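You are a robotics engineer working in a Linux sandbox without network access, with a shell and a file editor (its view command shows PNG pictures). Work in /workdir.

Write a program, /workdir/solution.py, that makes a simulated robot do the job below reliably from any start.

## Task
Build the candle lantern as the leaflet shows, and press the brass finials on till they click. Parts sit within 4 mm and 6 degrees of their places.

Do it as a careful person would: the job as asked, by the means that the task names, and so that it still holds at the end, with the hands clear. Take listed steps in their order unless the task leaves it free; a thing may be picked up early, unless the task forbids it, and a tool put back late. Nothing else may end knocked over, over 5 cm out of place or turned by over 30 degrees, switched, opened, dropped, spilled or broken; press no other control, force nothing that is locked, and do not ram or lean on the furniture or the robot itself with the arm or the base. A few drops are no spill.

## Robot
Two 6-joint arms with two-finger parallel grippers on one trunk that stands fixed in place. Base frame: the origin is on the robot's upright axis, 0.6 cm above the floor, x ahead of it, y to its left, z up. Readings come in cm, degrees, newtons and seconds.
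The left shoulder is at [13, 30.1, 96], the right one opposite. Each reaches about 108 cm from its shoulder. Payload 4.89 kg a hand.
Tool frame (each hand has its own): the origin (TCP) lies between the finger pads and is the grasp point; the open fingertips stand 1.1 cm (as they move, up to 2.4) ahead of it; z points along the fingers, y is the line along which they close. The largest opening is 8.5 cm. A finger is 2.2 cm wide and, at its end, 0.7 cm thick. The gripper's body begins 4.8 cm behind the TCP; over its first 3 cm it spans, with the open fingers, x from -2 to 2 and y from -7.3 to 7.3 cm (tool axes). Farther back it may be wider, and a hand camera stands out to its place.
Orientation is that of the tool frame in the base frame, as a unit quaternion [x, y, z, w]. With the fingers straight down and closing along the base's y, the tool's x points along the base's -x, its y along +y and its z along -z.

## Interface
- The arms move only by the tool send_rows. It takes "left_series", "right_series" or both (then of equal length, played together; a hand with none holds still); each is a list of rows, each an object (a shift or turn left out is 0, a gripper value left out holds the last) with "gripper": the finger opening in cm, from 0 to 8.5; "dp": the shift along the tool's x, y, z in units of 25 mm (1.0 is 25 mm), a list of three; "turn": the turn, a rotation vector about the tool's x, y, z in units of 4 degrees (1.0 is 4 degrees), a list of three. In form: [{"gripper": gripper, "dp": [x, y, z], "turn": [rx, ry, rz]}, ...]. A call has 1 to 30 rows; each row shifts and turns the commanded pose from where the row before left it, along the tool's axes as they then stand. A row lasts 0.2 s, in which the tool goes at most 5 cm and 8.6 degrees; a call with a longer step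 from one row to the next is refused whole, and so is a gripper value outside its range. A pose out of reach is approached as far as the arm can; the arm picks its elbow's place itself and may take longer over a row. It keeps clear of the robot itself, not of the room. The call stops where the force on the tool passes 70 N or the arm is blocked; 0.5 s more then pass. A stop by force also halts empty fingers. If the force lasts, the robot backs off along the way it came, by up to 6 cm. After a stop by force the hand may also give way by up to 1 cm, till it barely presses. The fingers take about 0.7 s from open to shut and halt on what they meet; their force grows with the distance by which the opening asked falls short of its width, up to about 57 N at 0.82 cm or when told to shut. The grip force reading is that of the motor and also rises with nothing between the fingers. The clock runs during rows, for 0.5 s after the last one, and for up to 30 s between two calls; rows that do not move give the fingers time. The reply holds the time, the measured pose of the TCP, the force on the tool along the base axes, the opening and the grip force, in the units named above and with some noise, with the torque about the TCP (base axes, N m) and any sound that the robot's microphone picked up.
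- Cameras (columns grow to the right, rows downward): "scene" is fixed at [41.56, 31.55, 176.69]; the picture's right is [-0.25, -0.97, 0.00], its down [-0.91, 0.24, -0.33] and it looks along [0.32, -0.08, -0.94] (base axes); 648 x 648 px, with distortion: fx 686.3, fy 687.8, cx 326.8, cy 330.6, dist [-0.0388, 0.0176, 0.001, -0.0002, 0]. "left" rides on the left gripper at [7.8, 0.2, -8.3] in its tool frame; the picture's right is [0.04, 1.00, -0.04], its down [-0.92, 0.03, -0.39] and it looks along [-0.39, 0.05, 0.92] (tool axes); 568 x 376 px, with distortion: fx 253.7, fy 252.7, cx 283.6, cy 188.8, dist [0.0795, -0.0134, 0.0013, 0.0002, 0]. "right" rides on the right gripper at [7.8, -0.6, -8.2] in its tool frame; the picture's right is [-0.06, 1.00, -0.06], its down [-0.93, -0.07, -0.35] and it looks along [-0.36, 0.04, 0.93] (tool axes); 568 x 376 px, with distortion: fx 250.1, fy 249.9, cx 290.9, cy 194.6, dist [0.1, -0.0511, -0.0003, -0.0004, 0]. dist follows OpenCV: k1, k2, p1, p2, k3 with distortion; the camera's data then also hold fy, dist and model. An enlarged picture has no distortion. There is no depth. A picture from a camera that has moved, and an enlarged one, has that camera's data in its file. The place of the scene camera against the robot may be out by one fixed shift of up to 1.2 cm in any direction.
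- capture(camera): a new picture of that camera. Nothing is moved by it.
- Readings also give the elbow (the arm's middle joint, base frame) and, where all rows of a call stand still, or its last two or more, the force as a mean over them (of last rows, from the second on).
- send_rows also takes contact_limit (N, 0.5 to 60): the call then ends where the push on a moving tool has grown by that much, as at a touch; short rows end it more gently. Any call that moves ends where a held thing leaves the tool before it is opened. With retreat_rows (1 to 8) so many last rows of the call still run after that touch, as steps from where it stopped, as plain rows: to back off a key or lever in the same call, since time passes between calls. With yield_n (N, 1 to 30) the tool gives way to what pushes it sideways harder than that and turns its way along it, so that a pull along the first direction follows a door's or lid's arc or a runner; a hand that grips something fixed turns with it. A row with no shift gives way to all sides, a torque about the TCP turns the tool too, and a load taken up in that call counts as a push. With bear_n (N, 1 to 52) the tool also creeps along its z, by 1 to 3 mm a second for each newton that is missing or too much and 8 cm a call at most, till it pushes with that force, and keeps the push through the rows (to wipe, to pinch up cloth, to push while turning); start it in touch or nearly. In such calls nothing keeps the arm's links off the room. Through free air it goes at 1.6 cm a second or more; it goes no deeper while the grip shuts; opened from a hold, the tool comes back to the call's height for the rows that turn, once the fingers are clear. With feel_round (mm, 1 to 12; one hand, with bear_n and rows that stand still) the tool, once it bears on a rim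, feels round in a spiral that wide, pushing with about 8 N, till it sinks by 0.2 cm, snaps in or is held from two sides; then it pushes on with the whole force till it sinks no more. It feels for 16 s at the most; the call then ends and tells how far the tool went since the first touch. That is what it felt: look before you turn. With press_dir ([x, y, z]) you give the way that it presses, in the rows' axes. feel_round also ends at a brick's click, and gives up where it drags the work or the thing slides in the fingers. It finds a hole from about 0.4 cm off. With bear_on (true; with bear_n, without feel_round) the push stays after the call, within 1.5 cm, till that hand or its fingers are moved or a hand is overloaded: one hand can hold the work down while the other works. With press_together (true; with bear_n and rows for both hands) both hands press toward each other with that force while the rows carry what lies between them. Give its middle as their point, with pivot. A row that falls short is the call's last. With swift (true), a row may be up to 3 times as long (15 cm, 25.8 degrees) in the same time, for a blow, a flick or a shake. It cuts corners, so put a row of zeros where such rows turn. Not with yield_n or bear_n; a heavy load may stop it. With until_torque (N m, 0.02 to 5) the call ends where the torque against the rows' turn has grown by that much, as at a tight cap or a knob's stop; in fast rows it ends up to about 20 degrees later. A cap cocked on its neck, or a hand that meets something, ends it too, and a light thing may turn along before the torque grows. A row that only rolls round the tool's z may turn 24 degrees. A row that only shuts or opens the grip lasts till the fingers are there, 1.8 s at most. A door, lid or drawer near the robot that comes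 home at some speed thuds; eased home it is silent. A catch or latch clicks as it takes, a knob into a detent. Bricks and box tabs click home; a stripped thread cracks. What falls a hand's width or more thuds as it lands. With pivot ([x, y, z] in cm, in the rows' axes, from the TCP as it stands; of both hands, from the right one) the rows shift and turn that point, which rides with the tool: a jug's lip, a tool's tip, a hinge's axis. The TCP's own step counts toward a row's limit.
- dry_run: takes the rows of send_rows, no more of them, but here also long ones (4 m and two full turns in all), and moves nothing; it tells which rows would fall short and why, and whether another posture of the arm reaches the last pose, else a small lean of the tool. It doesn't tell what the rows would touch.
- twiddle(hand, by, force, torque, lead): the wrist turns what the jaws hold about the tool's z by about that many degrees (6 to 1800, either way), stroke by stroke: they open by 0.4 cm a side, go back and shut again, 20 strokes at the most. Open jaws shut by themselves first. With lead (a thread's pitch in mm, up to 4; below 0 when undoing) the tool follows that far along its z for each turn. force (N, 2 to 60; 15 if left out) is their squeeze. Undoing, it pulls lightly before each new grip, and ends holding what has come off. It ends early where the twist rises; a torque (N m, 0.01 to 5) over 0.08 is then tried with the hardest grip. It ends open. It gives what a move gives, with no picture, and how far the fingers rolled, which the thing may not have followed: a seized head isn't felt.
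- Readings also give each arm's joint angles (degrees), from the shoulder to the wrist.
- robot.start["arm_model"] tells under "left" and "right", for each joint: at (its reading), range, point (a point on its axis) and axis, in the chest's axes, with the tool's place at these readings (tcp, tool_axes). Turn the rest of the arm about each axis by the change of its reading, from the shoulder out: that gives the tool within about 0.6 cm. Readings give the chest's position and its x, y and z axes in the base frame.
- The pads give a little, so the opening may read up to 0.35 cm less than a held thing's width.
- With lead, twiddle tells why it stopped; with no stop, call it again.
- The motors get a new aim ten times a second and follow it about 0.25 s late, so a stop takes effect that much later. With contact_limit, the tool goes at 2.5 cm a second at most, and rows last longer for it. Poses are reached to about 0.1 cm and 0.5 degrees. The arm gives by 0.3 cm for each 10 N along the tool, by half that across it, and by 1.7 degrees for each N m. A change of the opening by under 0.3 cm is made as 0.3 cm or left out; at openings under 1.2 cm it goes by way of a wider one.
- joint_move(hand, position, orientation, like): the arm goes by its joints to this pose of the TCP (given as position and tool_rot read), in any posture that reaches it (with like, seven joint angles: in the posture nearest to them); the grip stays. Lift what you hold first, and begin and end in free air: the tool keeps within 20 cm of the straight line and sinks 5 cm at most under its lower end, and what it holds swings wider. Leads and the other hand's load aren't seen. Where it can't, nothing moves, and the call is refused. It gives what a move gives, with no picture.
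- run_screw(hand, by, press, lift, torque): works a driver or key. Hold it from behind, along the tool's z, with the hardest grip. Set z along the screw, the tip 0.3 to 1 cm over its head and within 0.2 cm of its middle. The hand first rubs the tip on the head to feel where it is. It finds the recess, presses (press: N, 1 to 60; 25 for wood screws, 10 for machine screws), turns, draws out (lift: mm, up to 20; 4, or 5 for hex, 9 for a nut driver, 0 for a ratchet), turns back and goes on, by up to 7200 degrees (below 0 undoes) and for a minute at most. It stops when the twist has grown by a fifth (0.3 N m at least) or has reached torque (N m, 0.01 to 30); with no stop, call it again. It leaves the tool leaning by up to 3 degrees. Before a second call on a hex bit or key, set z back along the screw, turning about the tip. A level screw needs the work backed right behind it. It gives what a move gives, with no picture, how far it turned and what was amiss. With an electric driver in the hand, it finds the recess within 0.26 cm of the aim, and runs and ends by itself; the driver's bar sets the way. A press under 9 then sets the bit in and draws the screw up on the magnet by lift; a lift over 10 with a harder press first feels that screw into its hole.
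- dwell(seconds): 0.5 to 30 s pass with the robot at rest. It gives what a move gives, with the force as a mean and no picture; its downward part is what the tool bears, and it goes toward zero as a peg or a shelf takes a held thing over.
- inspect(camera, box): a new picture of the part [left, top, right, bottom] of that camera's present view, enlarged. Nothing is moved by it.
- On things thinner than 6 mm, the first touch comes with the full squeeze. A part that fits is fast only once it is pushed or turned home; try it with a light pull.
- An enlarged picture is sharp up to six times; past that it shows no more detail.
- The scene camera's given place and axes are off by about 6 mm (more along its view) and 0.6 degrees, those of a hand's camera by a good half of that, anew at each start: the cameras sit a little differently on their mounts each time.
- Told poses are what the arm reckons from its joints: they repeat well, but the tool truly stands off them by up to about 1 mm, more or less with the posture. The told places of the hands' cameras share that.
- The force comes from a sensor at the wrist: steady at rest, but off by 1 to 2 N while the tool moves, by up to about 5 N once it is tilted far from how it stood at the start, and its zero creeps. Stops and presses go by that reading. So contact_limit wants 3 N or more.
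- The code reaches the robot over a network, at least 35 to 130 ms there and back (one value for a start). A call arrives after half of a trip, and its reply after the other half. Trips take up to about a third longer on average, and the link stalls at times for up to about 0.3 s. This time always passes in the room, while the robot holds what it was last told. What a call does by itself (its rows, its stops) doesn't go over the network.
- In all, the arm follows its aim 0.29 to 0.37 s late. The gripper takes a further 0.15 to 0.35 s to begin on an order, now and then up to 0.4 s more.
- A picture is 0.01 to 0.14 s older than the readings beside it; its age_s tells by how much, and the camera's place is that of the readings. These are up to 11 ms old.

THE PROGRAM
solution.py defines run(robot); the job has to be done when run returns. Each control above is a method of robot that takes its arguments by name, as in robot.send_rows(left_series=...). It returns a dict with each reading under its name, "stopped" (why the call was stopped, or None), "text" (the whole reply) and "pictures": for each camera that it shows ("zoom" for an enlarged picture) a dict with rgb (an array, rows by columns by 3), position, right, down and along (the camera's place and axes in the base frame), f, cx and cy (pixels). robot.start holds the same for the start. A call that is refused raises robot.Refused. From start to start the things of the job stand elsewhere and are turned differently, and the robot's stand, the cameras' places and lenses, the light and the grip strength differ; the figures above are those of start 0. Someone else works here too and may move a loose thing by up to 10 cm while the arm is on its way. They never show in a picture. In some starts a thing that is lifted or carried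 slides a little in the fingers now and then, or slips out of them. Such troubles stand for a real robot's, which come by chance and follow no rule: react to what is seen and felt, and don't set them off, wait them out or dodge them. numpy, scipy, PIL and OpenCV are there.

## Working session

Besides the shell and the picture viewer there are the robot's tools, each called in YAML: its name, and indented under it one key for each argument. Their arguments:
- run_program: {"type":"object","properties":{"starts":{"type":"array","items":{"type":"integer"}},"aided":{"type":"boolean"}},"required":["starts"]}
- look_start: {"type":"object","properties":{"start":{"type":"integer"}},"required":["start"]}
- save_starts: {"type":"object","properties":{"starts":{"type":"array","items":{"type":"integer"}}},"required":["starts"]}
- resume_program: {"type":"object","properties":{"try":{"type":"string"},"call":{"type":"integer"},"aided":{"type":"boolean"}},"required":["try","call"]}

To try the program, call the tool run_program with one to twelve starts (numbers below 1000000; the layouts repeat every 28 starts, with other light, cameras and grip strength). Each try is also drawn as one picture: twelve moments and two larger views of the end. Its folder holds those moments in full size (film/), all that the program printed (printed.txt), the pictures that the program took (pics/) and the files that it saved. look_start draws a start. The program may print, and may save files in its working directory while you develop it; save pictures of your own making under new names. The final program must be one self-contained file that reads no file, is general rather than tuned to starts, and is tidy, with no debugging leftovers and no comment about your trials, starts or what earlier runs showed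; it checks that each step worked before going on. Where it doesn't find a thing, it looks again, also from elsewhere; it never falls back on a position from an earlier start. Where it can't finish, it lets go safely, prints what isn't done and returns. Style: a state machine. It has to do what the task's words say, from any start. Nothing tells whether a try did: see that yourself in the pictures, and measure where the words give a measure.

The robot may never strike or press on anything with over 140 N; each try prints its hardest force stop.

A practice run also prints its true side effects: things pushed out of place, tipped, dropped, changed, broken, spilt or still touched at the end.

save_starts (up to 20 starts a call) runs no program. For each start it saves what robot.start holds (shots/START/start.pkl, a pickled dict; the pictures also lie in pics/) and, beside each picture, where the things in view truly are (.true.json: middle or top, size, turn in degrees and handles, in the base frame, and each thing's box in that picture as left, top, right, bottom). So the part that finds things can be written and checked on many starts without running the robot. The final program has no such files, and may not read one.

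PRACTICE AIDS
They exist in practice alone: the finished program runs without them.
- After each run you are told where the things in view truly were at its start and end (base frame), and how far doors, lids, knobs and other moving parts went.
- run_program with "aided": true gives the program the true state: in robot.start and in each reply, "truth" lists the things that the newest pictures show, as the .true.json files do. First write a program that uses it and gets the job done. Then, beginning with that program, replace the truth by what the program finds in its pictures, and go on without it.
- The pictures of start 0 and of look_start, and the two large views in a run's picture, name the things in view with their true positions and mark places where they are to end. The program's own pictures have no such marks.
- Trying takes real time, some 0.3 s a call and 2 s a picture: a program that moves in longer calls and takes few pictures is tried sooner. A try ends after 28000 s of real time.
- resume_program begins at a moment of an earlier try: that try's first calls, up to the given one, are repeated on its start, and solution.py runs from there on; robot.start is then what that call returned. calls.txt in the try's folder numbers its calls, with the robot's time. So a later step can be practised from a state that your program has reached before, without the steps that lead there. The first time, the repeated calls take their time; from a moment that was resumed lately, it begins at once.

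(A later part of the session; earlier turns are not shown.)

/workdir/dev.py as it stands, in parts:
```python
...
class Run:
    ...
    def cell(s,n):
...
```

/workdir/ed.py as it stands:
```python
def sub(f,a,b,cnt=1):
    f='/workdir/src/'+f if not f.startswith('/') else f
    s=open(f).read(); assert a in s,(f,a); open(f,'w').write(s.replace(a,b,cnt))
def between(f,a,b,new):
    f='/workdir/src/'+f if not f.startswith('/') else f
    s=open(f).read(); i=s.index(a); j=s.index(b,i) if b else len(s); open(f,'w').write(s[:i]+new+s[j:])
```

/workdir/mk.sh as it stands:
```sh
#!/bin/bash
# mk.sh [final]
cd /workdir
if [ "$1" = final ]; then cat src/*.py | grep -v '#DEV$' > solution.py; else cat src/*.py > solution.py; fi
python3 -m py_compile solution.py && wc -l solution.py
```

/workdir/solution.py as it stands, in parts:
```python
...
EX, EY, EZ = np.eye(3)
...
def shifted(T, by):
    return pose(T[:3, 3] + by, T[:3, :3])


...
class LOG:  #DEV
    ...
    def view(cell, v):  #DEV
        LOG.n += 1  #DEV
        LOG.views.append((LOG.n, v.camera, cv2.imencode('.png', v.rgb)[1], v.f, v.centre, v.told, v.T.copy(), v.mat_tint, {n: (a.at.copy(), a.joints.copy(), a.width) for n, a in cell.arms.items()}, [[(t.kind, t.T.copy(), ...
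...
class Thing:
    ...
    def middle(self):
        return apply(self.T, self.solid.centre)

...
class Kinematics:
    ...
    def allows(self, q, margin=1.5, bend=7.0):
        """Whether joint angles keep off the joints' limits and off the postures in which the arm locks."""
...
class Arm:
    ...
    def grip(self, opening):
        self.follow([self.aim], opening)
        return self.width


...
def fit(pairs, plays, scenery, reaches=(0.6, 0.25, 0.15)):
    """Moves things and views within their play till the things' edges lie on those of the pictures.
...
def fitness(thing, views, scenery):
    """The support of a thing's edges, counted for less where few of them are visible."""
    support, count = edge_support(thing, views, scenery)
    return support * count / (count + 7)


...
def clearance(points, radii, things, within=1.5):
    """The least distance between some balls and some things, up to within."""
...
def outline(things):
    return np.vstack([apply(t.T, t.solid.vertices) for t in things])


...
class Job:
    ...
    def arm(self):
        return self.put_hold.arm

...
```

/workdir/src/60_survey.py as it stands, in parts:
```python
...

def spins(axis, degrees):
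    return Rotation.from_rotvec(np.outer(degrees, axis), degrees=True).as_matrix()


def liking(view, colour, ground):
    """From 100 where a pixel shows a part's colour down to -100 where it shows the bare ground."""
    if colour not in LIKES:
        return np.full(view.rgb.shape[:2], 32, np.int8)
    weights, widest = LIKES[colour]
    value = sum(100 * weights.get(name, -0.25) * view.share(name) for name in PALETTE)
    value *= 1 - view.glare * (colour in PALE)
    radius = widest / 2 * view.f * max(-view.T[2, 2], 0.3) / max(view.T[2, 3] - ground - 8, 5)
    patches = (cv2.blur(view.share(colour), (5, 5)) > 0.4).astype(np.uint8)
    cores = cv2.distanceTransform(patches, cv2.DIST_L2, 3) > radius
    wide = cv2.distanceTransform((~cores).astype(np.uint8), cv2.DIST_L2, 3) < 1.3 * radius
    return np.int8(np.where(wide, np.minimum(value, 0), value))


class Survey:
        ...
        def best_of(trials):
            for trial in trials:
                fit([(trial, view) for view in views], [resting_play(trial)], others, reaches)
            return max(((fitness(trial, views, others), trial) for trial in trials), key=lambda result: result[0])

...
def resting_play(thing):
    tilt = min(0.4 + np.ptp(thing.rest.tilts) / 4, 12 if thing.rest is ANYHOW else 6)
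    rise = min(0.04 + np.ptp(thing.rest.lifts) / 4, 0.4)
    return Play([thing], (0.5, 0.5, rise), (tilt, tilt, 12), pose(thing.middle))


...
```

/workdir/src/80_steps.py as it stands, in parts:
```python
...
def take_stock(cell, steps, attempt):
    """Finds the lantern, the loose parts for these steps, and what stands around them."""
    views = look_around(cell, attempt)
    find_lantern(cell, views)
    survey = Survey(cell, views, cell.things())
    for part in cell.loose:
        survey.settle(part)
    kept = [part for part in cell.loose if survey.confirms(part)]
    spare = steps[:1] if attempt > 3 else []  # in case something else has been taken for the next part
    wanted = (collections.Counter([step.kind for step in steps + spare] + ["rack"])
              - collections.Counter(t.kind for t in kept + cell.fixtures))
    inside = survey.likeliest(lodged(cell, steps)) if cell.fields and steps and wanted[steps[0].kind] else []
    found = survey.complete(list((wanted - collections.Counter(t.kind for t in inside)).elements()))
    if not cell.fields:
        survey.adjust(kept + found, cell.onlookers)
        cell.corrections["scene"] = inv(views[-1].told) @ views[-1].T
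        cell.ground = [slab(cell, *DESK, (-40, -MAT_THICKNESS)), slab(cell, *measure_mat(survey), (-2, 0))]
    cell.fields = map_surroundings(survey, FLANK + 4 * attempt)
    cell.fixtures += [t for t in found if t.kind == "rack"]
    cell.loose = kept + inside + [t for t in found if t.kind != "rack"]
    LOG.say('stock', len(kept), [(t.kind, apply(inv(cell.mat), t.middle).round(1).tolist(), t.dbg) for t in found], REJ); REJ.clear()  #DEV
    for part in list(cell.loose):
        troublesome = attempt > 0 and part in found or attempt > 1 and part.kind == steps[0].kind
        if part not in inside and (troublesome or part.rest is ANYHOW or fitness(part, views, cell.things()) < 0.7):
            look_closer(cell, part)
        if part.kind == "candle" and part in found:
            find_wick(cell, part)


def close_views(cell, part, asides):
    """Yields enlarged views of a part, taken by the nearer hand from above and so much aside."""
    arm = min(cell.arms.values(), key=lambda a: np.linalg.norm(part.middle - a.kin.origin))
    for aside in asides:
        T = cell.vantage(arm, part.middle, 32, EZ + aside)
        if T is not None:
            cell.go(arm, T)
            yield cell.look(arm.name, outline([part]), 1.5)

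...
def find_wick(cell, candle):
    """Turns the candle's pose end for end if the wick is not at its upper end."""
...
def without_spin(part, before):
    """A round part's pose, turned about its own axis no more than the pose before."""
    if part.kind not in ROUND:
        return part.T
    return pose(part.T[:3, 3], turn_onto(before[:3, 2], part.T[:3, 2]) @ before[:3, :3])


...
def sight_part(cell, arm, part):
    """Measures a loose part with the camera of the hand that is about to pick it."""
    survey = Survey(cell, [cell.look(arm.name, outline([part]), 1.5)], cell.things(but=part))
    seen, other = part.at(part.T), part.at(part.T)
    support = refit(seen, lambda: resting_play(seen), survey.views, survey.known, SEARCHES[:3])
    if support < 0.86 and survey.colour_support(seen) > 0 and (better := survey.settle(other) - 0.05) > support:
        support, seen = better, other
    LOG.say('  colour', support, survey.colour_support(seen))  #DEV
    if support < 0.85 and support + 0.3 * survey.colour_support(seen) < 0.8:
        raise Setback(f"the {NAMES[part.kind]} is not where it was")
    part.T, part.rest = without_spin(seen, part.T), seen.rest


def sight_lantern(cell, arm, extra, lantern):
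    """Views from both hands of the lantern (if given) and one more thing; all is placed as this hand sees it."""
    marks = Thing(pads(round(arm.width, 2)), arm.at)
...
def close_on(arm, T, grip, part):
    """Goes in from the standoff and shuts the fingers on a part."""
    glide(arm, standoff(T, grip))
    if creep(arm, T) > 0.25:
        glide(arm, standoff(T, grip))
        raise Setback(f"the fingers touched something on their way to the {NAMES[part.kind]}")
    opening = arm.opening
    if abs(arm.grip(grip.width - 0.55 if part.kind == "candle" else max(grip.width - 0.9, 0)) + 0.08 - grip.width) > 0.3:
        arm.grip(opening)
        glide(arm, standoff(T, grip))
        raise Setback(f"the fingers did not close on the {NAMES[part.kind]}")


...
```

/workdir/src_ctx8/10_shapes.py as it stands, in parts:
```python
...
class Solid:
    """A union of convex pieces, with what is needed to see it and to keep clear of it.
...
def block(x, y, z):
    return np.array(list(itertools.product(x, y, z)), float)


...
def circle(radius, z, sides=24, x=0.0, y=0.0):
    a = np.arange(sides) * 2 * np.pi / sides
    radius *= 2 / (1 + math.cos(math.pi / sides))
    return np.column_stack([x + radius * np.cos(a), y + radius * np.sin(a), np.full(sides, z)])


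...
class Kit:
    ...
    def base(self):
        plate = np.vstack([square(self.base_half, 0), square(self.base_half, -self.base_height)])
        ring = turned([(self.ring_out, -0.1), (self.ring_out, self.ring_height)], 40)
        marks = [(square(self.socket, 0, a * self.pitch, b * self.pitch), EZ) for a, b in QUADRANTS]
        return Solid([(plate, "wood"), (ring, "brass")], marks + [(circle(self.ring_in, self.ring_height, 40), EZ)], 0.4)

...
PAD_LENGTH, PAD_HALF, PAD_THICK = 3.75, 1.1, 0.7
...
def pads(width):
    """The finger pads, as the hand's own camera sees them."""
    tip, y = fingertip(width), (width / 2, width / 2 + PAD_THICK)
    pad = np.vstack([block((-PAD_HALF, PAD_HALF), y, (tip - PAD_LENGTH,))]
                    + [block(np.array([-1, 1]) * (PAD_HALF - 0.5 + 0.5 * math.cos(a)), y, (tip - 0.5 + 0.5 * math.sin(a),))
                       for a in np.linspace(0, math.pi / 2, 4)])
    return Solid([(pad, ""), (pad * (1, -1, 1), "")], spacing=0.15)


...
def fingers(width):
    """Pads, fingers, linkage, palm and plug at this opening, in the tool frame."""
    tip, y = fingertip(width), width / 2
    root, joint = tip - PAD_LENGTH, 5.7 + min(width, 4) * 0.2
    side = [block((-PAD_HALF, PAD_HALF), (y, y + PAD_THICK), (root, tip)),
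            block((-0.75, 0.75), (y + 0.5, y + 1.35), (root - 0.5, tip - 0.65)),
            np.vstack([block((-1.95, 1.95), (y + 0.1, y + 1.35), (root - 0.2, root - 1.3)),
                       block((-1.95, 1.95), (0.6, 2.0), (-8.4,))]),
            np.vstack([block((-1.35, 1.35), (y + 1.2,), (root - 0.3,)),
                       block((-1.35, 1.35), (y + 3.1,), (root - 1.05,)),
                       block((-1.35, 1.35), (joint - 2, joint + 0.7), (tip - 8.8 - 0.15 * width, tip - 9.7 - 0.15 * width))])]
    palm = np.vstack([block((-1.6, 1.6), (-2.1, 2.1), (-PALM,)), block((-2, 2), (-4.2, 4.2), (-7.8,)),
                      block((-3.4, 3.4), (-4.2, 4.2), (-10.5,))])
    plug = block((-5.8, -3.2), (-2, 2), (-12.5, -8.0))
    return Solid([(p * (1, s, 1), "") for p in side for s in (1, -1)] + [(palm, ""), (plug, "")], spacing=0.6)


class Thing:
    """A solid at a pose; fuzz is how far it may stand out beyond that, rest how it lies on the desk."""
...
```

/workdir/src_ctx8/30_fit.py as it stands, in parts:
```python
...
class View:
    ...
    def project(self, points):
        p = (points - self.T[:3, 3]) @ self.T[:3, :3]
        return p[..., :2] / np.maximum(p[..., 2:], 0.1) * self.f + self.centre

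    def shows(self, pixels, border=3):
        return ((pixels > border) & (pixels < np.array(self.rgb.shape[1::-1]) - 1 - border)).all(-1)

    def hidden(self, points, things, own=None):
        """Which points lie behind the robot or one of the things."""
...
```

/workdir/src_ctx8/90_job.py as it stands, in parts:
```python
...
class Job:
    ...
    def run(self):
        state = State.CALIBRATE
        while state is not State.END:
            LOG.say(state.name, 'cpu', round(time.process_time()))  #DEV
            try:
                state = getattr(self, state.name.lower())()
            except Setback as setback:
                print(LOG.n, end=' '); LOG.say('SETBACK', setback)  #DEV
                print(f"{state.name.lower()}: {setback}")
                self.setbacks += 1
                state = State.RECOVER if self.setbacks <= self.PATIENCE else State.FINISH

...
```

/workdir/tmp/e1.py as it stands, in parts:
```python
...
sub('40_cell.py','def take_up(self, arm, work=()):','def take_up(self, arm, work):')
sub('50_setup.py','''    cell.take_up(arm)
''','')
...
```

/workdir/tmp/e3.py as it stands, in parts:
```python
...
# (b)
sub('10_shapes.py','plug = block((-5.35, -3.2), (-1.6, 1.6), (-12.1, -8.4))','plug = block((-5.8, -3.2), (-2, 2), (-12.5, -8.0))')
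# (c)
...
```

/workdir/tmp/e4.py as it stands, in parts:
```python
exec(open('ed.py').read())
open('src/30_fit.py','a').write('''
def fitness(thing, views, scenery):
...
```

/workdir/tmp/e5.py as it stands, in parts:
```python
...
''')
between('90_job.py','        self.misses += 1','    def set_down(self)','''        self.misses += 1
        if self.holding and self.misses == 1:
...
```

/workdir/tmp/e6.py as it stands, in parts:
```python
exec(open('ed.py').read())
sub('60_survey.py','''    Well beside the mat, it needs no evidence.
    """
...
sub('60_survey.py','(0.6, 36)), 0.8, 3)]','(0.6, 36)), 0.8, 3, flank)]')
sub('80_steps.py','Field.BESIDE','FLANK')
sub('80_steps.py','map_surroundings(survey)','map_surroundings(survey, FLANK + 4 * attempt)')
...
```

```bash
cd /workdir && cp -r src src_ctx9 && cat > tmp/e.py <<'EOF'
exec(open('ed.py').read())
sub('80_steps.py', '''        if part.kind == "candle" and part in found:
            find_wick(cell, part)

''', '''        if part.kind == "candle" and part in found:
            find_wick(cell, part)
        keep_above_ground(cell, part)


def keep_above_ground(cell, part):
    """Raises a part that was measured as lying deeper than the mat or the desk allows."""
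    corners = outline([part])
    foot = np.r_[part.middle[:2], corners[:, 2].min()]
    part.T = shifted(part.T, -max(clearance(points, 0.0, cell.ground, 0) for points in (corners, foot[None])) * EZ)

''')
sub('80_steps.py', '''    part.T, part.rest = without_spin(seen, part.T), seen.rest

''', '''    part.T, part.rest = without_spin(seen, part.T), seen.rest
    if part is not cell.base:
        keep_above_ground(cell, part)

''')
sub('90_job.py', '''            except Setback as setback:
''', '''            except (Setback, ValueError, cv2.error) as setback:  # the latter two: a picture gave nothing to go on
                if not isinstance(setback, Setback): traceback.print_exc(file=sys.stdout)  #DEV
''')
EOF
python3 tmp/e.py && ./mk.sh final && awk 'length > 120 {print FILENAME": "FNR": "length": "$0}' solution.py; python3 tmp/lint.py solution.py | grep -v "in top"; ./mk.sh
```

```text
2717 solution.py
solution.py: 265: 121:         return Solid([(plate, "wood"), (ring, "brass")], marks + [(circle(self.ring_in, self.ring_height, 40), EZ)], 0.4)
solution.py: 293: 121:         side = [(block((-out, out), (inner, out), z), "wood"), (block((inner, out), (-inner - 1, inner + 1), z), "wood")]
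solution.py: 321: 123:                     + [block(np.array([-1, 1]) * (PAD_HALF - 0.5 + 0.5 * math.cos(a)), y, (tip - 0.5 + 0.5 * math.sin(a),))
solution.py: 337: 126:                        block((-1.35, 1.35), (joint - 2, joint + 0.7), (tip - 8.8 - 0.15 * width, tip - 9.7 - 0.15 * width))])]
solution.py: 739: 125:         table = (self.strength[:, None] * np.exp(-0.5 * ((self.found[:, None] - self.offsets[:, None]) / width) ** 2)).max(2)
solution.py: 1069: 121:         return np.roll(image, np.rint(-radius / step * np.array([math.cos(angle), math.sin(angle)])).astype(int), (0, 1))
solution.py: 1146: 123:     points = points[view.shows(view.project(points)) & ~view.hidden(points, [Thing(cell.base.solid, cell.base.T, fuzz=1)])]
solution.py: 2303: 121:     if abs(arm.grip(grip.width - 0.55 if part.kind == "candle" else max(grip.width - 0.9, 0)) + 0.08 - grip.width) > 0.3:
unused globals {'spins', 'run'}
unused methods []
unused attrs set()
long [265, 293, 321, 337, 739, 1069, 1146, 2303]
2774 solution.py
```

```bash
cd /workdir && cat > tmp/e.py <<'EOF'
exec(open('ed.py').read())
sub('10_shapes.py', '''        return Solid([(plate, "wood"), (ring, "brass")], marks + [(circle(self.ring_in, self.ring_height, 40), EZ)], 0.4)
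''', '''        marks.append((circle(self.ring_in, self.ring_height, 40), EZ))
        return Solid([(plate, "wood"), (ring, "brass")], marks, 0.4)
''')
sub('10_shapes.py', '''        side = [(block((-out, out), (inner, out), z), "wood"), (block((inner, out), (-inner - 1, inner + 1), z), "wood")]
''', '''        side = [(block((-out, out), (inner, out), z), "wood"),
                (block((inner, out), (-inner - 1, inner + 1), z), "wood")]
''')
sub('10_shapes.py', '''    pad = np.vstack([block((-PAD_HALF, PAD_HALF), y, (tip - PAD_LENGTH,))]
                    + [block(np.array([-1, 1]) * (PAD_HALF - 0.5 + 0.5 * math.cos(a)), y, (tip - 0.5 + 0.5 * math.sin(a),))
                       for a in np.linspace(0, math.pi / 2, 4)])
''', '''    profile = [(PAD_HALF - 0.5 + 0.5 * math.cos(a), tip - 0.5 + 0.5 * math.sin(a))
               for a in np.linspace(0, math.pi / 2, 4)]
    pad = np.vstack([block((-x, x), y, (z,)) for x, z in [(PAD_HALF, tip - PAD_LENGTH)] + profile])
''')
sub('10_shapes.py', '''    root, joint = tip - PAD_LENGTH, 5.7 + min(width, 4) * 0.2
''', '''    root, joint, rear = tip - PAD_LENGTH, 5.7 + min(width, 4) * 0.2, tip - 8.8 - 0.15 * width
''')
sub('10_shapes.py', '''(joint - 2, joint + 0.7), (tip - 8.8 - 0.15 * width, tip - 9.7 - 0.15 * width))])]''', '''(joint - 2, joint + 0.7), (rear, rear - 0.9))])]''')
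sub('30_fit.py', '''        table = (self.strength[:, None] * np.exp(-0.5 * ((self.found[:, None] - self.offsets[:, None]) / width) ** 2)).max(2)
''', '''        misses = (self.found[:, None] - self.offsets[:, None]) / width
        table = (self.strength[:, None] * np.exp(-0.5 * misses ** 2)).max(2)
''')
sub('50_setup.py', '''        return np.roll(image, np.rint(-radius / step * np.array([math.cos(angle), math.sin(angle)])).astype(int), (0, 1))
''', '''        cells = -radius / step * np.array([math.cos(angle), math.sin(angle)])
        return np.roll(image, np.rint(cells).astype(int), (0, 1))
''')
sub('50_setup.py', '''    points = points[view.shows(view.project(points)) & ~view.hidden(points, [Thing(cell.base.solid, cell.base.T, fuzz=1)])]
''', '''    hidden = view.hidden(points, [Thing(cell.base.solid, cell.base.T, fuzz=1)])
    points = points[view.shows(view.project(points)) & ~hidden]
''')
sub('80_steps.py', '''    opening = arm.opening
    if abs(arm.grip(grip.width - 0.55 if part.kind == "candle" else max(grip.width - 0.9, 0)) + 0.08 - grip.width) > 0.3:
''', '''    opening, squeeze = arm.opening, 0.55 if part.kind == "candle" else 0.9
    if abs(arm.grip(grip.width - squeeze) + 0.08 - grip.width) > 0.3:
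''')
between('60_survey.py', 'def spins(axis, degrees):', 'def liking(', '')
EOF
python3 tmp/e.py; grep -n "def liking" -B4 -A3 src/60_survey.py; ./mk.sh final && awk 'length > 120 {print FILENAME": "FNR": "length": "$0}' solution.py; python3 tmp/lint.py solution.py | grep -v "in top"; grep -n -i "start\b\|trial\|debug\|print(" solution.py | head -70; python3 -m pyflakes solution.py; python3 -m pycodestyle --max-line-length=120 solution.py | head
```

```text
22-             teal=(dict(teal=1, mat=-1, desk=-1), 11), red=(dict(red=1, mat=-1, desk=-1), 11),
23-             brass=(dict(brass=1, pine=0.1, desk=-0.2, mat=-1), 5))
24-
25-
26:def liking(view, colour, ground):
27-    """From 100 where a pixel shows a part's colour down to -100 where it shows the bare ground."""
28-    if colour not in LIKES:
29-        return np.full(view.rgb.shape[:2], 32, np.int8)
2718 solution.py
unused globals {'run'}
unused methods []
unused attrs set()
long []
235:    """The lantern's parts. Their proportions are fixed; their common scale is measured at the start.
449:        self.kin = Kinematics(robot.start["arm_model"][name], np.array(robot.start["chest position"]))
452:        self.note(robot.start)
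840:        self.lenses = robot.start["pictures"]
1453:        def best_of(trials):
1454:            for trial in trials:
1455:                fit([(trial, view) for view in views], [resting_play(trial)], others, reaches)
1456:            return max(((fitness(trial, views, others), trial) for trial in trials), key=lambda result: result[0])
1916:    start, points, options = cell.base.T, probes(cell.base.solid), []
1918:        T = start @ pose(rot(EZ, toward) @ EX * shift, rot(EZ, yaw))
1922:                return start, []
1923:            swept = np.vstack([apply(P, points) for P in line(start, T, 1.5, 8)])
1926:    return min(options, key=lambda option: option[0])[1:] if options else (start, [])
2011:            start = pose(tip - np.r_[fingertip(0) * R[:2, 2], (fingers(0).vertices @ R[2]).min()], R)
2012:            end = shifted(start, shift)
2014:                if (arm.kin.strain(np.array([start, end])).max() < np.inf
2015:                        and all(cell.room(arm, T, 0, things, within=0.2) > 0.1 for T in line(start, end, 1.0)[::-1])
2016:                        and all(cell.room(arm, shifted(start, z * EZ), 0, things + [part]) > 0.1 for z in range(5))):
2017:                    return arm, start, end
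2323:def push_along(cell, arm, start, end):
2324:    """Lowers the shut fingertips to start, feels its way to end and draws them back."""
2325:    cell.go(arm, shifted(start, 4 * EZ), 0)
2326:    if creep(arm, start):
2329:    glide(arm, shifted(arm.aim, unit(start[:3, 3] - end[:3, 3])))
2433:                print(f"{state.name.lower()}: {setback}")
2596:        arm, grip, start = self.arm, self.put_hold.grip, self.arm.at
2600:            put_lantern(self.cell, arm.at @ inv(start) @ self.cell.base.T)
2708:            print("Not done: no part of the lantern has been put in.")
2713:        print(f"Not done: {', '.join(left)}." if left else "The lantern is built, and all four finials clicked.")
python3.13: No module named pyflakes
python3.13: No module named pycodestyle
```

```bash
cd /workdir && cat > tmp/e.py <<'EOF'
exec(open('ed.py').read())
sub('60_survey.py', '''        def best_of(trials):
            for trial in trials:
                fit([(trial, view) for view in views], [resting_play(trial)], others, reaches)
            return max(((fitness(trial, views, others), trial) for trial in trials), key=lambda result: result[0])
''', '''        def best_of(guesses):
            for guess in guesses:
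                fit([(guess, view) for view in views], [resting_play(guess)], others, reaches)
            return max(((fitness(guess, views, others), guess) for guess in guesses), key=lambda result: result[0])
''')
EOF
python3 tmp/e.py; grep -n "keep_above_ground" src/*.py; grep -n "except (Setback" src/*.py; ./mk.sh; grep -n "INJECT, rng" solution.py
```

```text
src/80_steps.py:116:        keep_above_ground(cell, part)
src/80_steps.py:119:def keep_above_ground(cell, part):
src/80_steps.py:212:        keep_above_ground(cell, part)
src/90_job.py:53:            except (Setback, ValueError, cv2.error) as setback:  # the latter two: a picture gave nothing to go on
2775 solution.py
116:    INJECT, rng, DECAY, LATEST, STOP = dict(), None, 0.4, 28, None  #DEV
```

run_program:
  starts: [141,101,70,71,66]

```text
start 141: the program ran to its end; ended at 2172 s after 784 calls; force stops 0; side effects: none; picture: runs/035_start141/film.png
truly, at the start (base frame, cm): grooved post middle [90.7, 47.1, 83.5], turned -91.0 degrees; grooved post middle [90.5, 41.3, 83.5], turned -91.0 degrees; grooved post middle [84.4, 47.2, 83.5], turned -91.0 degrees; grooved post middle [84.3, 41.4, 83.5], turned -91.0 degrees; teal slat middle [90.0, -10.7, 78.8], turned -91.0 degrees; teal slat middle [83.5, -10.6, 78.8], turned -91.0 degrees; teal slat middle [73.5, -10.4, 78.0], turned -91.0 degrees; teal slat middle [76.2, 44.5, 78.9], turned -91.0 degrees; red slat middle [86.8, -10.7, 78.8], turned -91.0 degrees; red slat middle [80.2, -10.6, 78.8], turned -91.0 degrees; red slat middle [77.0, -10.5, 79.0], turned -91.0 degrees; red slat middle [72.4, 44.5, 78.0], turned -91.0 degrees; pillar candle middle [66.8, 34.5, 80.6], turned -123.0 degrees; lantern top middle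 [74.1, 3.4, 81.3], turned -91.0 degrees; brass finial middle [80.6, 38.0, 77.8], turned 80.0 degrees; brass finial middle [74.8, 27.9, 77.8], turned -42.0 degrees
truly, at the end (base frame, cm): grooved post middle [81.3, 13.3, 83.7], turned 0.0 degrees; grooved post middle [81.4, 23.3, 83.7], turned -90.0 degrees; grooved post middle [91.4, 13.2, 83.7], turned 180.0 degrees; grooved post middle [91.5, 23.3, 83.7], turned -90.0 degrees; teal slat middle [90.3, -11.7, 78.8], turned -91.0 degrees; teal slat middle [86.0, -17.3, 77.5], turned -51.0 degrees; teal slat middle [86.4, 13.3, 81.4], turned -1.0 degrees; teal slat middle [91.4, 18.3, 81.4], turned 89.0 degrees; red slat middle [87.1, -11.4, 79.0], turned -91.0 degrees; red slat middle [80.4, -10.6, 78.8], turned -91.0 degrees; red slat middle [77.1, -10.5, 78.5], turned -91.0 degrees; red slat middle [72.2, 44.5, 77.9], turned -91.0 degrees; pillar candle middle [86.4, 18.3, 82.9], turned -131.0 degrees; lantern top middle [74.1, 3.4, 81.3], turned -91.0 degrees; brass finial middle [80.6, 38.0, 77.9], turned 80.0 degrees; brass finial middle [74.7, 28.0, 77.8], turned -34.0 degrees
tiers [ 0.05  -0.084]
173 nudge: there is no way to bring a teal slat to its place
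281 carry: the part slipped out of the fingers
337 nudge: there is no way to bring a teal slat to its place
501 nudge: there is no way to bring a teal slat to its place
542 nudge: there is no way to bring a teal slat to its place
582 nudge: there is no way to bring a teal slat to its place
621 nudge: there is no way to bring a teal slat to its place
660 nudge: there is no way to bring a teal slat to its place
702 nudge: there is no way to bring a teal slat to its place
743 nudge: there is no way to bring a teal slat to its place
782 nudge: there is no way to bring a teal slat to its place
Not done: 2 x teal slat not put in, 4 x red slat not put in, 1 x top not put in, 4 x finial not put in.
t 2172 n 784 cpu 870

start 101: the program ran to its end; ended at 815 s after 411 calls; force stops 0; side effects: none; picture: runs/035_start101/film.png
truly, at the start (base frame, cm): grooved post middle [81.1, 59.4, 83.8], turned 10.0 degrees; grooved post middle [81.8, 53.8, 83.8], turned -174.0 degrees; grooved post middle [74.9, 58.6, 83.8], turned 97.0 degrees; grooved post middle [75.7, 53.0, 83.8], turned 97.0 degrees; red slat middle [76.0, -0.3, 79.4], turned -76.0 degrees; red slat middle [81.2, 2.0, 79.4], turned 97.0 degrees; red slat middle [84.4, 2.5, 79.4], turned -83.0 degrees; red slat middle [63.7, 55.8, 79.4], turned 109.0 degrees; teal slat middle [90.8, 3.3, 79.4], turned 97.0 degrees; teal slat middle [78.0, 1.6, 79.4], turned -83.0 degrees; teal slat middle [67.7, 56.6, 79.4], turned -70.0 degrees; teal slat middle [87.6, 2.9, 79.4], turned 97.0 degrees; pillar candle middle [83.6, 42.7, 81.0], turned -25.0 degrees; lantern top middle [69.7, 15.6, 81.7], turned 71.0 degrees; brass finial middle [73.8, 62.3, 78.3], turned 43.0 degrees; brass finial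 middle [70.7, 27.4, 78.3], turned -33.0 degrees
truly, at the end (base frame, cm): grooved post middle [75.5, 34.9, 84.0], turned -83.0 degrees; grooved post middle [85.3, 36.2, 84.0], turned -172.0 degrees; grooved post middle [76.8, 25.1, 84.0], turned 7.0 degrees; grooved post middle [86.6, 26.4, 84.0], turned 97.0 degrees; red slat middle [76.1, 30.0, 81.7], turned -83.0 degrees; red slat middle [81.7, 25.8, 81.7], turned -173.0 degrees; red slat middle [85.9, 31.2, 81.7], turned -83.0 degrees; red slat middle [80.4, 35.5, 81.7], turned 8.0 degrees; teal slat middle [76.1, 30.1, 86.1], turned 97.0 degrees; teal slat middle [86.0, 31.2, 86.1], turned -82.0 degrees; teal slat middle [81.7, 25.8, 86.1], turned -173.0 degrees; teal slat middle [80.4, 35.5, 86.1], turned -173.0 degrees; pillar candle middle [81.0, 30.7, 83.3], turned 15.0 degrees; lantern top middle [81.0, 30.7, 91.8], turned -83.0 degrees; brass finial middle [75.5, 34.9, 90.5], turned -152.0 degrees; brass finial middle [85.3, 36.2, 90.5], turned 135.0 degrees
tiers [-0.054  0.048]
134 carry: the part slipped out of the fingers
The lantern is built, and all four finials clicked.
t 815 n 411 cpu 150

start 70: the program ran to its end; ended at 728 s after 393 calls; force stops 0; side effects: none; picture: runs/035_start70/film.png
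truly, at the start (base frame, cm): grooved post middle [81.3, 55.3, 84.6], turned 97.0 degrees; grooved post middle [82.0, 49.6, 84.6], turned -84.0 degrees; grooved post middle [75.1, 54.5, 84.6], turned -170.0 degrees; grooved post middle [75.8, 48.8, 84.6], turned -86.0 degrees; teal slat middle [64.0, 49.5, 80.3], turned -83.0 degrees; teal slat middle [71.4, 50.1, 80.3], turned -69.0 degrees; teal slat middle [74.6, -2.9, 80.3], turned 97.0 degrees; teal slat middle [87.4, -1.3, 80.3], turned 97.0 degrees; red slat middle [84.2, -1.7, 80.3], turned -83.0 degrees; red slat middle [79.7, -1.7, 80.3], turned 97.0 degrees; red slat middle [77.8, -2.5, 80.3], turned 97.0 degrees; red slat middle [90.6, -0.9, 80.3], turned -83.0 degrees; pillar candle middle [84.9, 61.6, 81.8], turned -71.0 degrees; lantern top middle [69.4, 8.8, 82.5], turned 39.0 degrees; brass finial middle [68.4, 42.7, 79.1], turned 16.0 degrees; brass finial middle [69.6, 33.7, 79.1], turned -131.0 degrees
truly, at the end (base frame, cm): grooved post middle [76.9, 21.0, 84.8], turned 7.0 degrees; grooved post middle [85.5, 32.1, 84.8], turned -82.0 degrees; grooved post middle [75.7, 30.8, 84.8], turned 97.0 degrees; grooved post middle [86.8, 22.2, 84.8], turned -83.0 degrees; teal slat middle [81.9, 21.6, 82.6], turned -173.0 degrees; teal slat middle [80.6, 31.4, 82.6], turned 7.0 degrees; teal slat middle [86.1, 27.1, 82.6], turned 97.0 degrees; teal slat middle [76.3, 25.9, 82.6], turned 97.0 degrees; red slat middle [86.1, 27.2, 86.9], turned -83.0 degrees; red slat middle [80.6, 31.4, 86.9], turned -173.0 degrees; red slat middle [76.3, 25.9, 86.9], turned 97.0 degrees; red slat middle [81.9, 21.6, 86.9], turned 7.0 degrees; pillar candle middle [81.2, 26.6, 84.1], turned -140.0 degrees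; lantern top middle [81.2, 26.5, 92.6], turned -83.0 degrees; brass finial middle [76.9, 21.0, 91.4], turned 134.0 degrees; brass finial middle [75.7, 30.8, 91.4], turned -166.0 degrees
tiers [ 0.046 -0.081]
The lantern is built, and all four finials clicked.
t 728 n 393 cpu 116

start 71: the program ran to its end; ended at 837 s after 438 calls; force stops 0; side effects: none; picture: runs/035_start71/film.png
truly, at the start (base frame, cm): grooved post middle [77.4, 69.2, 83.6], turned 98.0 degrees; grooved post middle [78.2, 63.6, 83.6], turned 98.0 degrees; grooved post middle [71.4, 68.3, 83.6], turned 98.0 degrees; grooved post middle [72.2, 62.8, 83.6], turned -81.0 degrees; teal slat middle [89.0, 14.6, 79.4], turned 96.0 degrees; teal slat middle [81.3, 13.5, 79.4], turned 98.0 degrees; teal slat middle [78.2, 13.0, 79.4], turned -82.0 degrees; teal slat middle [84.5, 13.9, 79.4], turned -82.0 degrees; red slat middle [65.8, 64.7, 79.4], turned -82.0 degrees; red slat middle [70.1, 12.4, 79.4], turned -81.0 degrees; red slat middle [75.1, 12.6, 79.4], turned 98.0 degrees; red slat middle [62.6, 64.2, 79.4], turned 98.0 degrees; pillar candle middle [91.3, 70.1, 78.4], turned -84.0 degrees; lantern top middle [68.6, 25.5, 81.5], turned 87.0 degrees; brass finial middle [66.8, 58.4, 78.2], turned -172.0 degrees; brass finial middle [69.1, 34.9, 78.2], turned 64.0 degrees
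truly, at the end (base frame, cm): grooved post middle [73.7, 35.6, 83.8], turned 98.0 degrees; grooved post middle [81.9, 46.5, 83.8], turned 98.0 degrees; grooved post middle [72.3, 45.2, 83.8], turned 98.0 degrees; grooved post middle [83.3, 37.0, 83.8], turned -82.0 degrees; teal slat middle [73.0, 40.4, 81.6], turned -82.0 degrees; teal slat middle [78.5, 36.3, 81.6], turned -172.0 degrees; teal slat middle [82.6, 41.7, 81.6], turned 98.0 degrees; teal slat middle [77.1, 45.8, 81.6], turned 8.0 degrees; red slat middle [77.1, 45.9, 85.8], turned -172.0 degrees; red slat middle [82.6, 41.8, 85.8], turned 98.0 degrees; red slat middle [73.0, 40.4, 85.8], turned -82.0 degrees; red slat middle [78.5, 36.3, 85.8], turned 8.0 degrees; pillar candle middle [77.8, 41.1, 83.1], turned -63.0 degrees; lantern top middle [77.8, 41.1, 91.4], turned 98.0 degrees; brass finial middle [72.3, 45.2, 90.2], turned -75.0 degrees; brass finial middle [73.7, 35.6, 90.2], turned 150.0 degrees
tiers [ 0.041 -0.079]
382 pick: the finial is not where it was
The lantern is built, and all four finials clicked.
t 837 n 438 cpu 112

start 66: the program ran to its end; ended at 798 s after 416 calls; force stops 0; side effects: none; picture: runs/035_start66/film.png
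truly, at the start (base frame, cm): grooved post middle [95.9, 37.2, 84.1], turned 81.0 degrees; grooved post middle [95.0, 31.7, 84.1], turned -13.0 degrees; grooved post middle [89.9, 38.1, 84.1], turned -9.0 degrees; grooved post middle [89.1, 32.6, 84.1], turned 169.0 degrees; teal slat middle [86.5, -16.2, 79.8], turned -100.0 degrees; teal slat middle [83.5, 36.3, 79.8], turned -99.0 degrees; teal slat middle [71.6, -16.5, 79.8], turned 81.0 degrees; teal slat middle [80.4, 36.8, 79.8], turned -99.0 degrees; red slat middle [89.4, -18.3, 79.8], turned -99.0 degrees; red slat middle [83.0, -18.6, 79.8], turned -100.0 degrees; red slat middle [76.9, -16.3, 79.8], turned 81.0 degrees; red slat middle [81.4, -15.4, 79.8], turned -112.0 degrees; pillar candle middle [70.1, 30.3, 81.3], turned 24.0 degrees; lantern top middle [73.2, -3.7, 82.0], turned 88.0 degrees; brass finial middle [100.6, 31.5, 78.6], turned -70.0 degrees; brass finial middle [79.6, 24.0, 78.6], turned -123.0 degrees
truly, at the end (base frame, cm): grooved post middle [78.9, 15.6, 84.2], turned 89.0 degrees; grooved post middle [88.4, 5.7, 84.2], turned -1.0 degrees; grooved post middle [78.7, 5.9, 84.2], turned -1.0 degrees; grooved post middle [88.6, 15.4, 84.2], turned 179.0 degrees; teal slat middle [78.8, 10.8, 82.0], turned 89.0 degrees; teal slat middle [83.6, 5.9, 82.0], turned 179.0 degrees; teal slat middle [88.5, 10.6, 82.0], turned 89.0 degrees; teal slat middle [83.8, 15.6, 82.0], turned 179.0 degrees; red slat middle [78.8, 10.8, 86.3], turned 89.0 degrees; red slat middle [83.6, 5.8, 86.3], turned -1.0 degrees; red slat middle [88.5, 10.6, 86.3], turned 89.0 degrees; red slat middle [83.7, 15.6, 86.3], turned -1.0 degrees; pillar candle middle [83.7, 10.6, 83.5], turned 1.0 degrees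; lantern top middle [83.7, 10.7, 91.9], turned 89.0 degrees; brass finial middle [78.9, 15.6, 90.6], turned -159.0 degrees; brass finial middle [78.7, 5.9, 90.6], turned -160.0 degrees
tiers [ 0.044 -0.088]
The lantern is built, and all four finials clicked.
t 798 n 416 cpu 106
```

View /workdir/runs/035_start141/film.png

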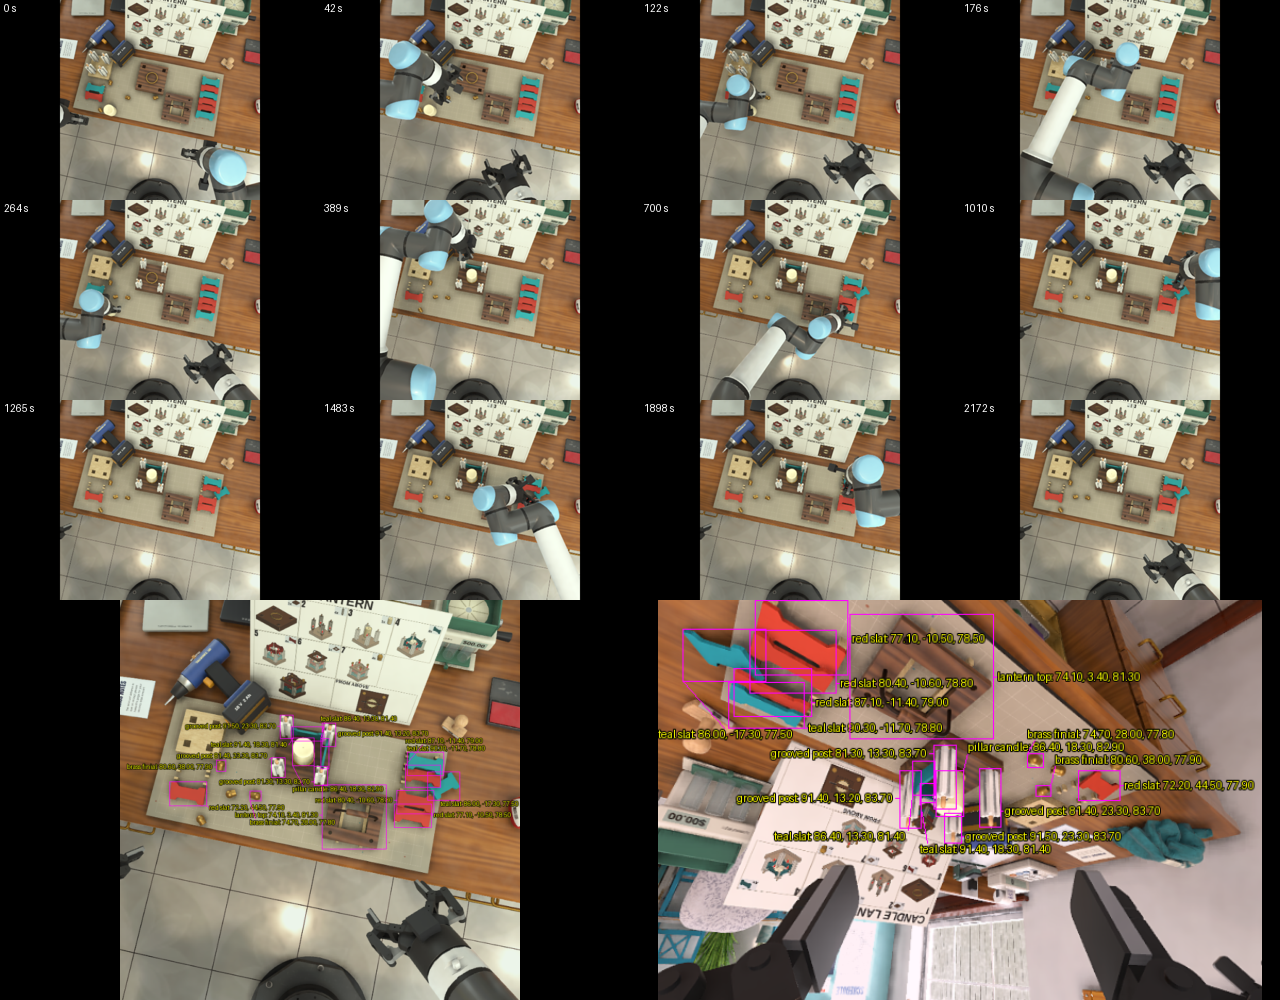

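```bash
cd /workdir && grep -v "   >\|refit\|lantern \|colour" runs/035_start141/log.txt | cut -c1-260 | sed -n '1,400p' | awk '$1>=160 && $1<=590' | grep -v "^[0-9]* [0-9]* \(CARRY\|PUT\|CHECK\|PREPARE\|PICK\)" | head -120; cat tmp/sh.py tmp/why2.py
```

```text
169 353 put [0.03, 0.12, -0.09] [0.15, 0.25]
173 356 PLAN cpu 100
173 356 NUDGE cpu 127
173 356 SETBACK there is no way to bring a teal slat to its place
173 356 RECOVER cpu 127
174 389 SURVEY cpu 127
194 420   freer top 0.84 0.84 [0.0, -0.0, -0.0, 0.02, 0.02, -0.01]
194 420   freer finial 0.86 0.85 [0.01, -0.06, 0.0, -1.76, -0.39, -3.85]
194 420   freer red 0.87 0.83 [0.03, -0.02, 0.01, 7.18, -0.23, -0.53]
194 420   freer teal 0.85 0.85 [-0.0, 0.0, 0.0, -0.06, -0.02, 0.07]
194 420   freer teal 0.85 0.87 [0.01, 0.09, 0.01, 4.67, 0.01, -0.57]
194 420   freer teal 0.86 0.85 [0.0, -0.02, 0.0, -1.27, 0.05, 0.16]
194 420   freer red 0.87 0.86 [0.01, 0.0, -0.0, 0.23, 0.16, -0.01]
194 420   freer red 0.81 0.81 [0.0, 0.0, -0.0, -0.45, 0.01, -0.06]
194 420   freer finial 0.85 0.85 [-0.0, 0.04, 0.0, 0.0, 0.08, 27.69]
194 420 stock 12 [] []
194 420 PLAN cpu 154
194 420 NUDGE cpu 178
194 420 nudge left [90.27, -3.23, 80.86, 107.68, 106.97, -33.95] [90.25, -6.03, 80.86, 107.68, 106.97, -33.95]
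199 470 SURVEY cpu 180
218 499   freer top 0.84 0.84 [0.0, 0.0, -0.0, 0.0, -0.01, -0.0]
218 499   freer finial 0.85 0.84 [0.02, -0.11, 0.01, -4.95, -0.81, 4.6]
218 499   freer red 0.88 0.88 [0.0, 0.0, -0.0, 0.48, -0.01, 0.09]
218 499   freer teal 0.86 0.86 [-0.02, -0.04, -0.0, -2.27, 0.19, 0.48]
218 499   freer red 0.78 0.77 [-0.01, -0.0, 0.0, -0.96, 0.19, -0.05]
218 499   freer red 0.81 0.81 [-0.0, 0.01, -0.0, -0.54, 0.03, -0.01]
218 499   freer finial 0.86 0.86 [0.0, 0.03, -0.0, 0.2, 0.19, -25.24]
218 499 likeliest [0.52, -1.02] [0.54, -1.08] [0.52, -1.07] [0.53, -1.08]
218 499 likeliest
218 499 likeliest
218 499 likeliest
218 499 likeliest
218 499 likeliest
218 499 likeliest
218 499 likeliest
218 499 likeliest
218 499 likeliest
218 499 likeliest
218 499   freer teal 0.87 0.87 [-0.0, 0.0, 0.0, -0.32, -0.05, -0.02]
218 499 stock 11 [('teal', [4.4, -29.8, 1.9], (0.88, 741, 0.9, False))] [('teal', (0.36, 673, 0.48, False)), ('teal', (0.3, 773, 0.43, False)), ('teal', (0.31, 673, 0.64, False)), ('teal', (0.24, 793, 0.76, False)), ('teal', (0.33, 727, 0.61, False)), ('teal',
224 543 closer teal 3 0.96 [4.47, -29.74, 1.87, 61.95, -62.05, -73.7]
224 543 PLAN cpu 219
224 543 NUDGE cpu 244
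224 543 nudge right [83.39, -4.23, 81.1, 120.71, 119.71, -0.06] [83.28, -18.02, 81.1, 120.71, 119.71, -0.06]
230 595 SURVEY cpu 245
250 629   freer top 0.83 0.83 [0.0, -0.0, 0.0, 0.0, -0.01, -0.01]
250 629   freer finial 0.85 0.85 [-0.0, 0.09, -0.01, 4.67, 0.55, -7.44]
250 629   freer red 0.86 0.85 [0.0, -0.0, -0.0, 0.11, 0.18, -0.07]
250 629   freer teal 0.86 0.85 [0.02, -0.14, 0.0, -6.25, -0.01, 0.35]
250 629   freer red 0.77 0.77 [-0.0, -0.0, 0.0, 0.21, -0.04, 0.01]
250 629   freer red 0.86 0.86 [-0.0, -0.0, 0.0, 0.18, 0.02, 0.0]
250 629   freer finial 0.85 0.85 [-0.0, 0.04, -0.0, 0.03, 0.22, -1.16]
250 629   freer teal 0.88 0.87 [0.0, 0.0, -0.0, -0.41, 0.05, -0.05]
250 629 likeliest [0.56, -1.07] [0.52, -1.07] [0.57, -1.07] [0.52, -1.08]
250 629 likeliest
250 629 likeliest
250 629 likeliest
250 629 likeliest
250 629 likeliest
250 629 likeliest
250 629 likeliest
250 629   freer teal 0.58 0.58 [0.03, -0.02, -0.03, 0.29, -0.2, 0.19]
250 629 likeliest
250 629 stock 11 [('teal', [0.1, -35.4, 0.7], (0.89, 701, 0.85, False))] [('teal', (0.3, 638, 0.28, False)), ('teal', (0.31, 655, 0.41, False)), ('teal', (0.32, 654, 0.41, False)), ('teal', (0.35, 501, 0.22, False)), ('teal', (0.59, 508, 0.58, False))]
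256 673 closer teal 3 0.95 [0.17, -35.4, 0.69, 92.42, -23.55, -55.03]
256 673 PLAN cpu 281
256 673 move left teal None [39.66, 0.7] [60.0, 1.8] [24.0, 52.0, 86.0, 174.0, 73.0, -69.0] [25.0, 52.0, 102.0, 200.0, 135.0, -145.0] [-0.4, 2.39, 0.0, -29.58, 110.4, -110.4]
259 685 PLAN cpu 284
259 685 move left teal None [36.37, 0.7] [60.0, 1.8] [23.0, 52.0, 83.0, 166.0, 70.0, 112.0] [25.0, 52.0, 102.0, 200.0, 135.0, 35.0] [0.4, 2.39, 0.0, -29.58, -110.4, 110.4]
271 713 put [-0.06, -0.01, -0.01] [0.06, 0.47]
273 716 PLAN cpu 287
273 716 move left teal teal [72.0, 1.8] [18.0, 0.7] [-12.0, 55.0, 110.0, 209.0, 25.0, 136.0] [12.0, 50.0, 68.0, 135.0, 93.0, 11.0] [-0.48, 0.0, 2.88, 0.0, 162.0, 0.0]
281 735 SETBACK the part slipped out of the fingers
281 735 RECOVER cpu 289
281 735 SURVEY cpu 289
302 770   freer top 0.85 0.85 [-0.0, 0.0, -0.0, 0.0, 0.02, -0.0]
302 770   freer red 0.73 0.73 [-0.0, -0.0, 0.0, 0.01, 0.02, 0.03]
302 770   freer red 0.83 0.83 [-0.05, 0.77, 0.13, 28.6, 0.91, 2.31]
302 770 likeliest [0.53, -1.1] [0.51, -1.01] [0.54, -1.09] [0.51, -1.06]
302 770 likeliest
302 770   freer teal 0.87 0.87 [0.0, -0.0, -0.02, -0.07, 0.28, -0.05]
302 770 stock 11 [('teal', [-17.0, 5.0, 2.2], (0.88, 1060, 0.91, False))] []
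308 806 closer teal 3 0.98 [4.49, -29.76, 1.92, 60.74, -61.41, -74.46]
314 814 closer teal 3 0.97 [0.16, -35.47, 0.73, 92.62, -23.76, -54.86]
322 832 closer teal 3 0.97 [-17.0, 5.01, 2.2, -0.21, -0.14, 120.65]
322 832 PLAN cpu 315
322 832 move left teal teal [9.09, 1.8] [9.0, 1.1] [2.0, 33.0, 100.0, 138.0, 82.0, -58.0] [11.0, 53.0, 58.0, 120.0, 92.0, 11.0] [-0.24, 0.0, 2.94, 0.0, 171.0, 0.0]
333 859 put [0.06, 0.0, -0.14] [0.15, 0.49]
337 862 PLAN cpu 317
337 862 NUDGE cpu 321
337 862 SETBACK there is no way to bring a teal slat to its place
337 862 RECOVER cpu 321
338 872 SURVEY cpu 321
357 903   freer top 0.84 0.85 [0.0, -0.0, 0.0, -0.01, -0.02, -0.0]
357 903   freer red 0.75 0.75 [0.0, 0.01, -0.0, -0.61, 0.01, 0.01]
357 903   freer red 0.85 0.85 [-0.0, -0.0, 0.0, -0.05, 0.0, 0.0]
357 903   freer red 0.81 0.81 [0.0, -0.0, -0.0, 0.28, -0.0, 0.01]
357 903   freer red 0.81 0.81 [0.01, 0.02, -0.01, -0.24, 0.05, -0.02]
357 903   freer finial 0.83 0.84 [0.19, -0.92, 1.05, 26.46, -105.0, -113.27]
357 903 stock 11 [] []
357 903 PLAN cpu 340
357 903 NUDGE cpu 344
357 903 nudge right [90.05, -17.48, 80.89, 120.31, -123.64, 10.53] [90.16, -13.69, 80.89, 120.31, -123.64, 10.53]
362 945 SURVEY cpu 346
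382 977   freer top 0.84 0.83 [-0.0, 0.0, -0.0, 0.01, 0.01, -0.0]
382 977   freer finial 0.85 0.85 [0.02, -0.03, -0.0, 0.66, -0.7, 6.96]
382 977   freer red 0.87 0.86 [-0.01, -0.01, 0.0, 0.24, -0.04, 0.03]
382 977   freer red 0.74 0.73 [-0.0, 0.01, -0.01, -2.09, 0.38, -1.66]
382 977   freer red 0.82 0.82 [-0.0, 0.0, -0.0, 0.17, 0.03, 0.02]
382 977   freer finial 0.86 0.85 [-0.0, 0.02, -0.0, 0.05, 0.23, 3.44]
382 977 likeliest [0.5, -1.08] [0.54, -0.95] [0.54, -1.07] [0.57, -1.04]
382 977 likeliest
382 977 likeliest
382 977 likeliest
382 977 likeliest
382 977 likeliest
382 977 likeliest
382 977 likeliest
382 977 likeliest
382 977 likeliest
from dev import *
name=sys.argv[1]
r=Run(name);b,c,views=next(surveys(r));c=r.cell(min(k for k in r.V if k>b))
for v in views:
    if v.camera=='scene': v.T=v.told@c.corrections['scene']
s=Survey(c,views,c.things());c.onlookers=('scene','right');s.adjust(c.loose+c.fixtures[1:],c.onlookers)
parts=sorted([p for p in c.loose if p.kind in SLATS and apply(inv(c.mat),p.middle)[1]<0],key=lambda p:-p.middle[0])
def tilt(p): n=c.mat[:3,:3].T@p.T[:3,1];n*=np.sign(n[2]);return round(math.degrees(math.asin(n[0])))
for p in parts:
    vs=[v for v in views if v.shows(v.project(p.middle),-20)];others=c.things(but=p);out=[]
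    for t in s.lookalikes(p,ANYHOW):
        fit([(t,v) for v in vs],[resting_play(t)],others,(0.8,0.4,0.2))
        out.append((tilt(t),round(float(t.middle[2]-c.table),2),round(fitness(t,vs,others),2),round(float((distances(apply(t.T,probes(t.solid)),others,0)<-.1).mean()),2)))
    print(p.kind,tilt(p),[v.camera[0] for v in vs],out)
vs=[v for v in views if v.shows(v.project(parts[1].middle))]
ims=[]
for v in vs:
    P=v.project(outline(parts));(l,t),(rr,bb)=(P.min(0)-5).clip(0),P.max(0)+5;k=420/max(rr-l,bb-t)
    ims.append(draw(v,parts,c.things(),k)[int(t*k):int(bb*k),int(l*k):int(rr*k)])
grid(ims,4)
from dev import *
name,n=sys.argv[1],int(sys.argv[2])
r=Run(name);c=r.cell(min(k for k in r.V if k>n));c.fields=[]
parts=sorted([p for p in c.loose if p.kind in SLATS and apply(inv(c.mat),p.middle)[1]<0],key=lambda p:-p.middle[0])
for p in parts: print(p.kind,apply(inv(c.mat),p.middle).round(2),round(angle_between(p.T[:3,1],EZ)),round(clearance(apply(p.T,probes(p.solid)),0.,[o for o in parts if o is not p]),2))
p=parts[0]
P=Planner(c,p.kind,[spot_of(c,p)],resting_spots(c,p.kind))
cnt=collections.Counter()
for a,g,t in np.argwhere(np.isfinite(P.costs[0])):
    e=(0,a,g,t);arm,spot,grip,T,_=P.hold(e);things=c.things(but=p)
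    if grip.width<1: continue
    corners=apply(T,fingers(round(grip.width,1)).vertices)
    part=Thing(p.solid,spot.T)
    print(arm.name,round(grip.width,1),round(angle_between(T[:3,2],-EZ)),'ground %.2f arm %.2f'%(clearance(corners,0.,c.ground),c.arm_room(arm,T,things)),'hand',[round(c.hand_room(T,grip.width+2*s,things),2) for s in (.9,.55,.35,0)],'lift',[round(clearance(apply(part.T,probes(part.solid))+h*EZ,0.,[t for t in c.loose if t is not p],0),2) for h in np.arange(spot.lead,0,-1.2)],P.tightness(e))
```

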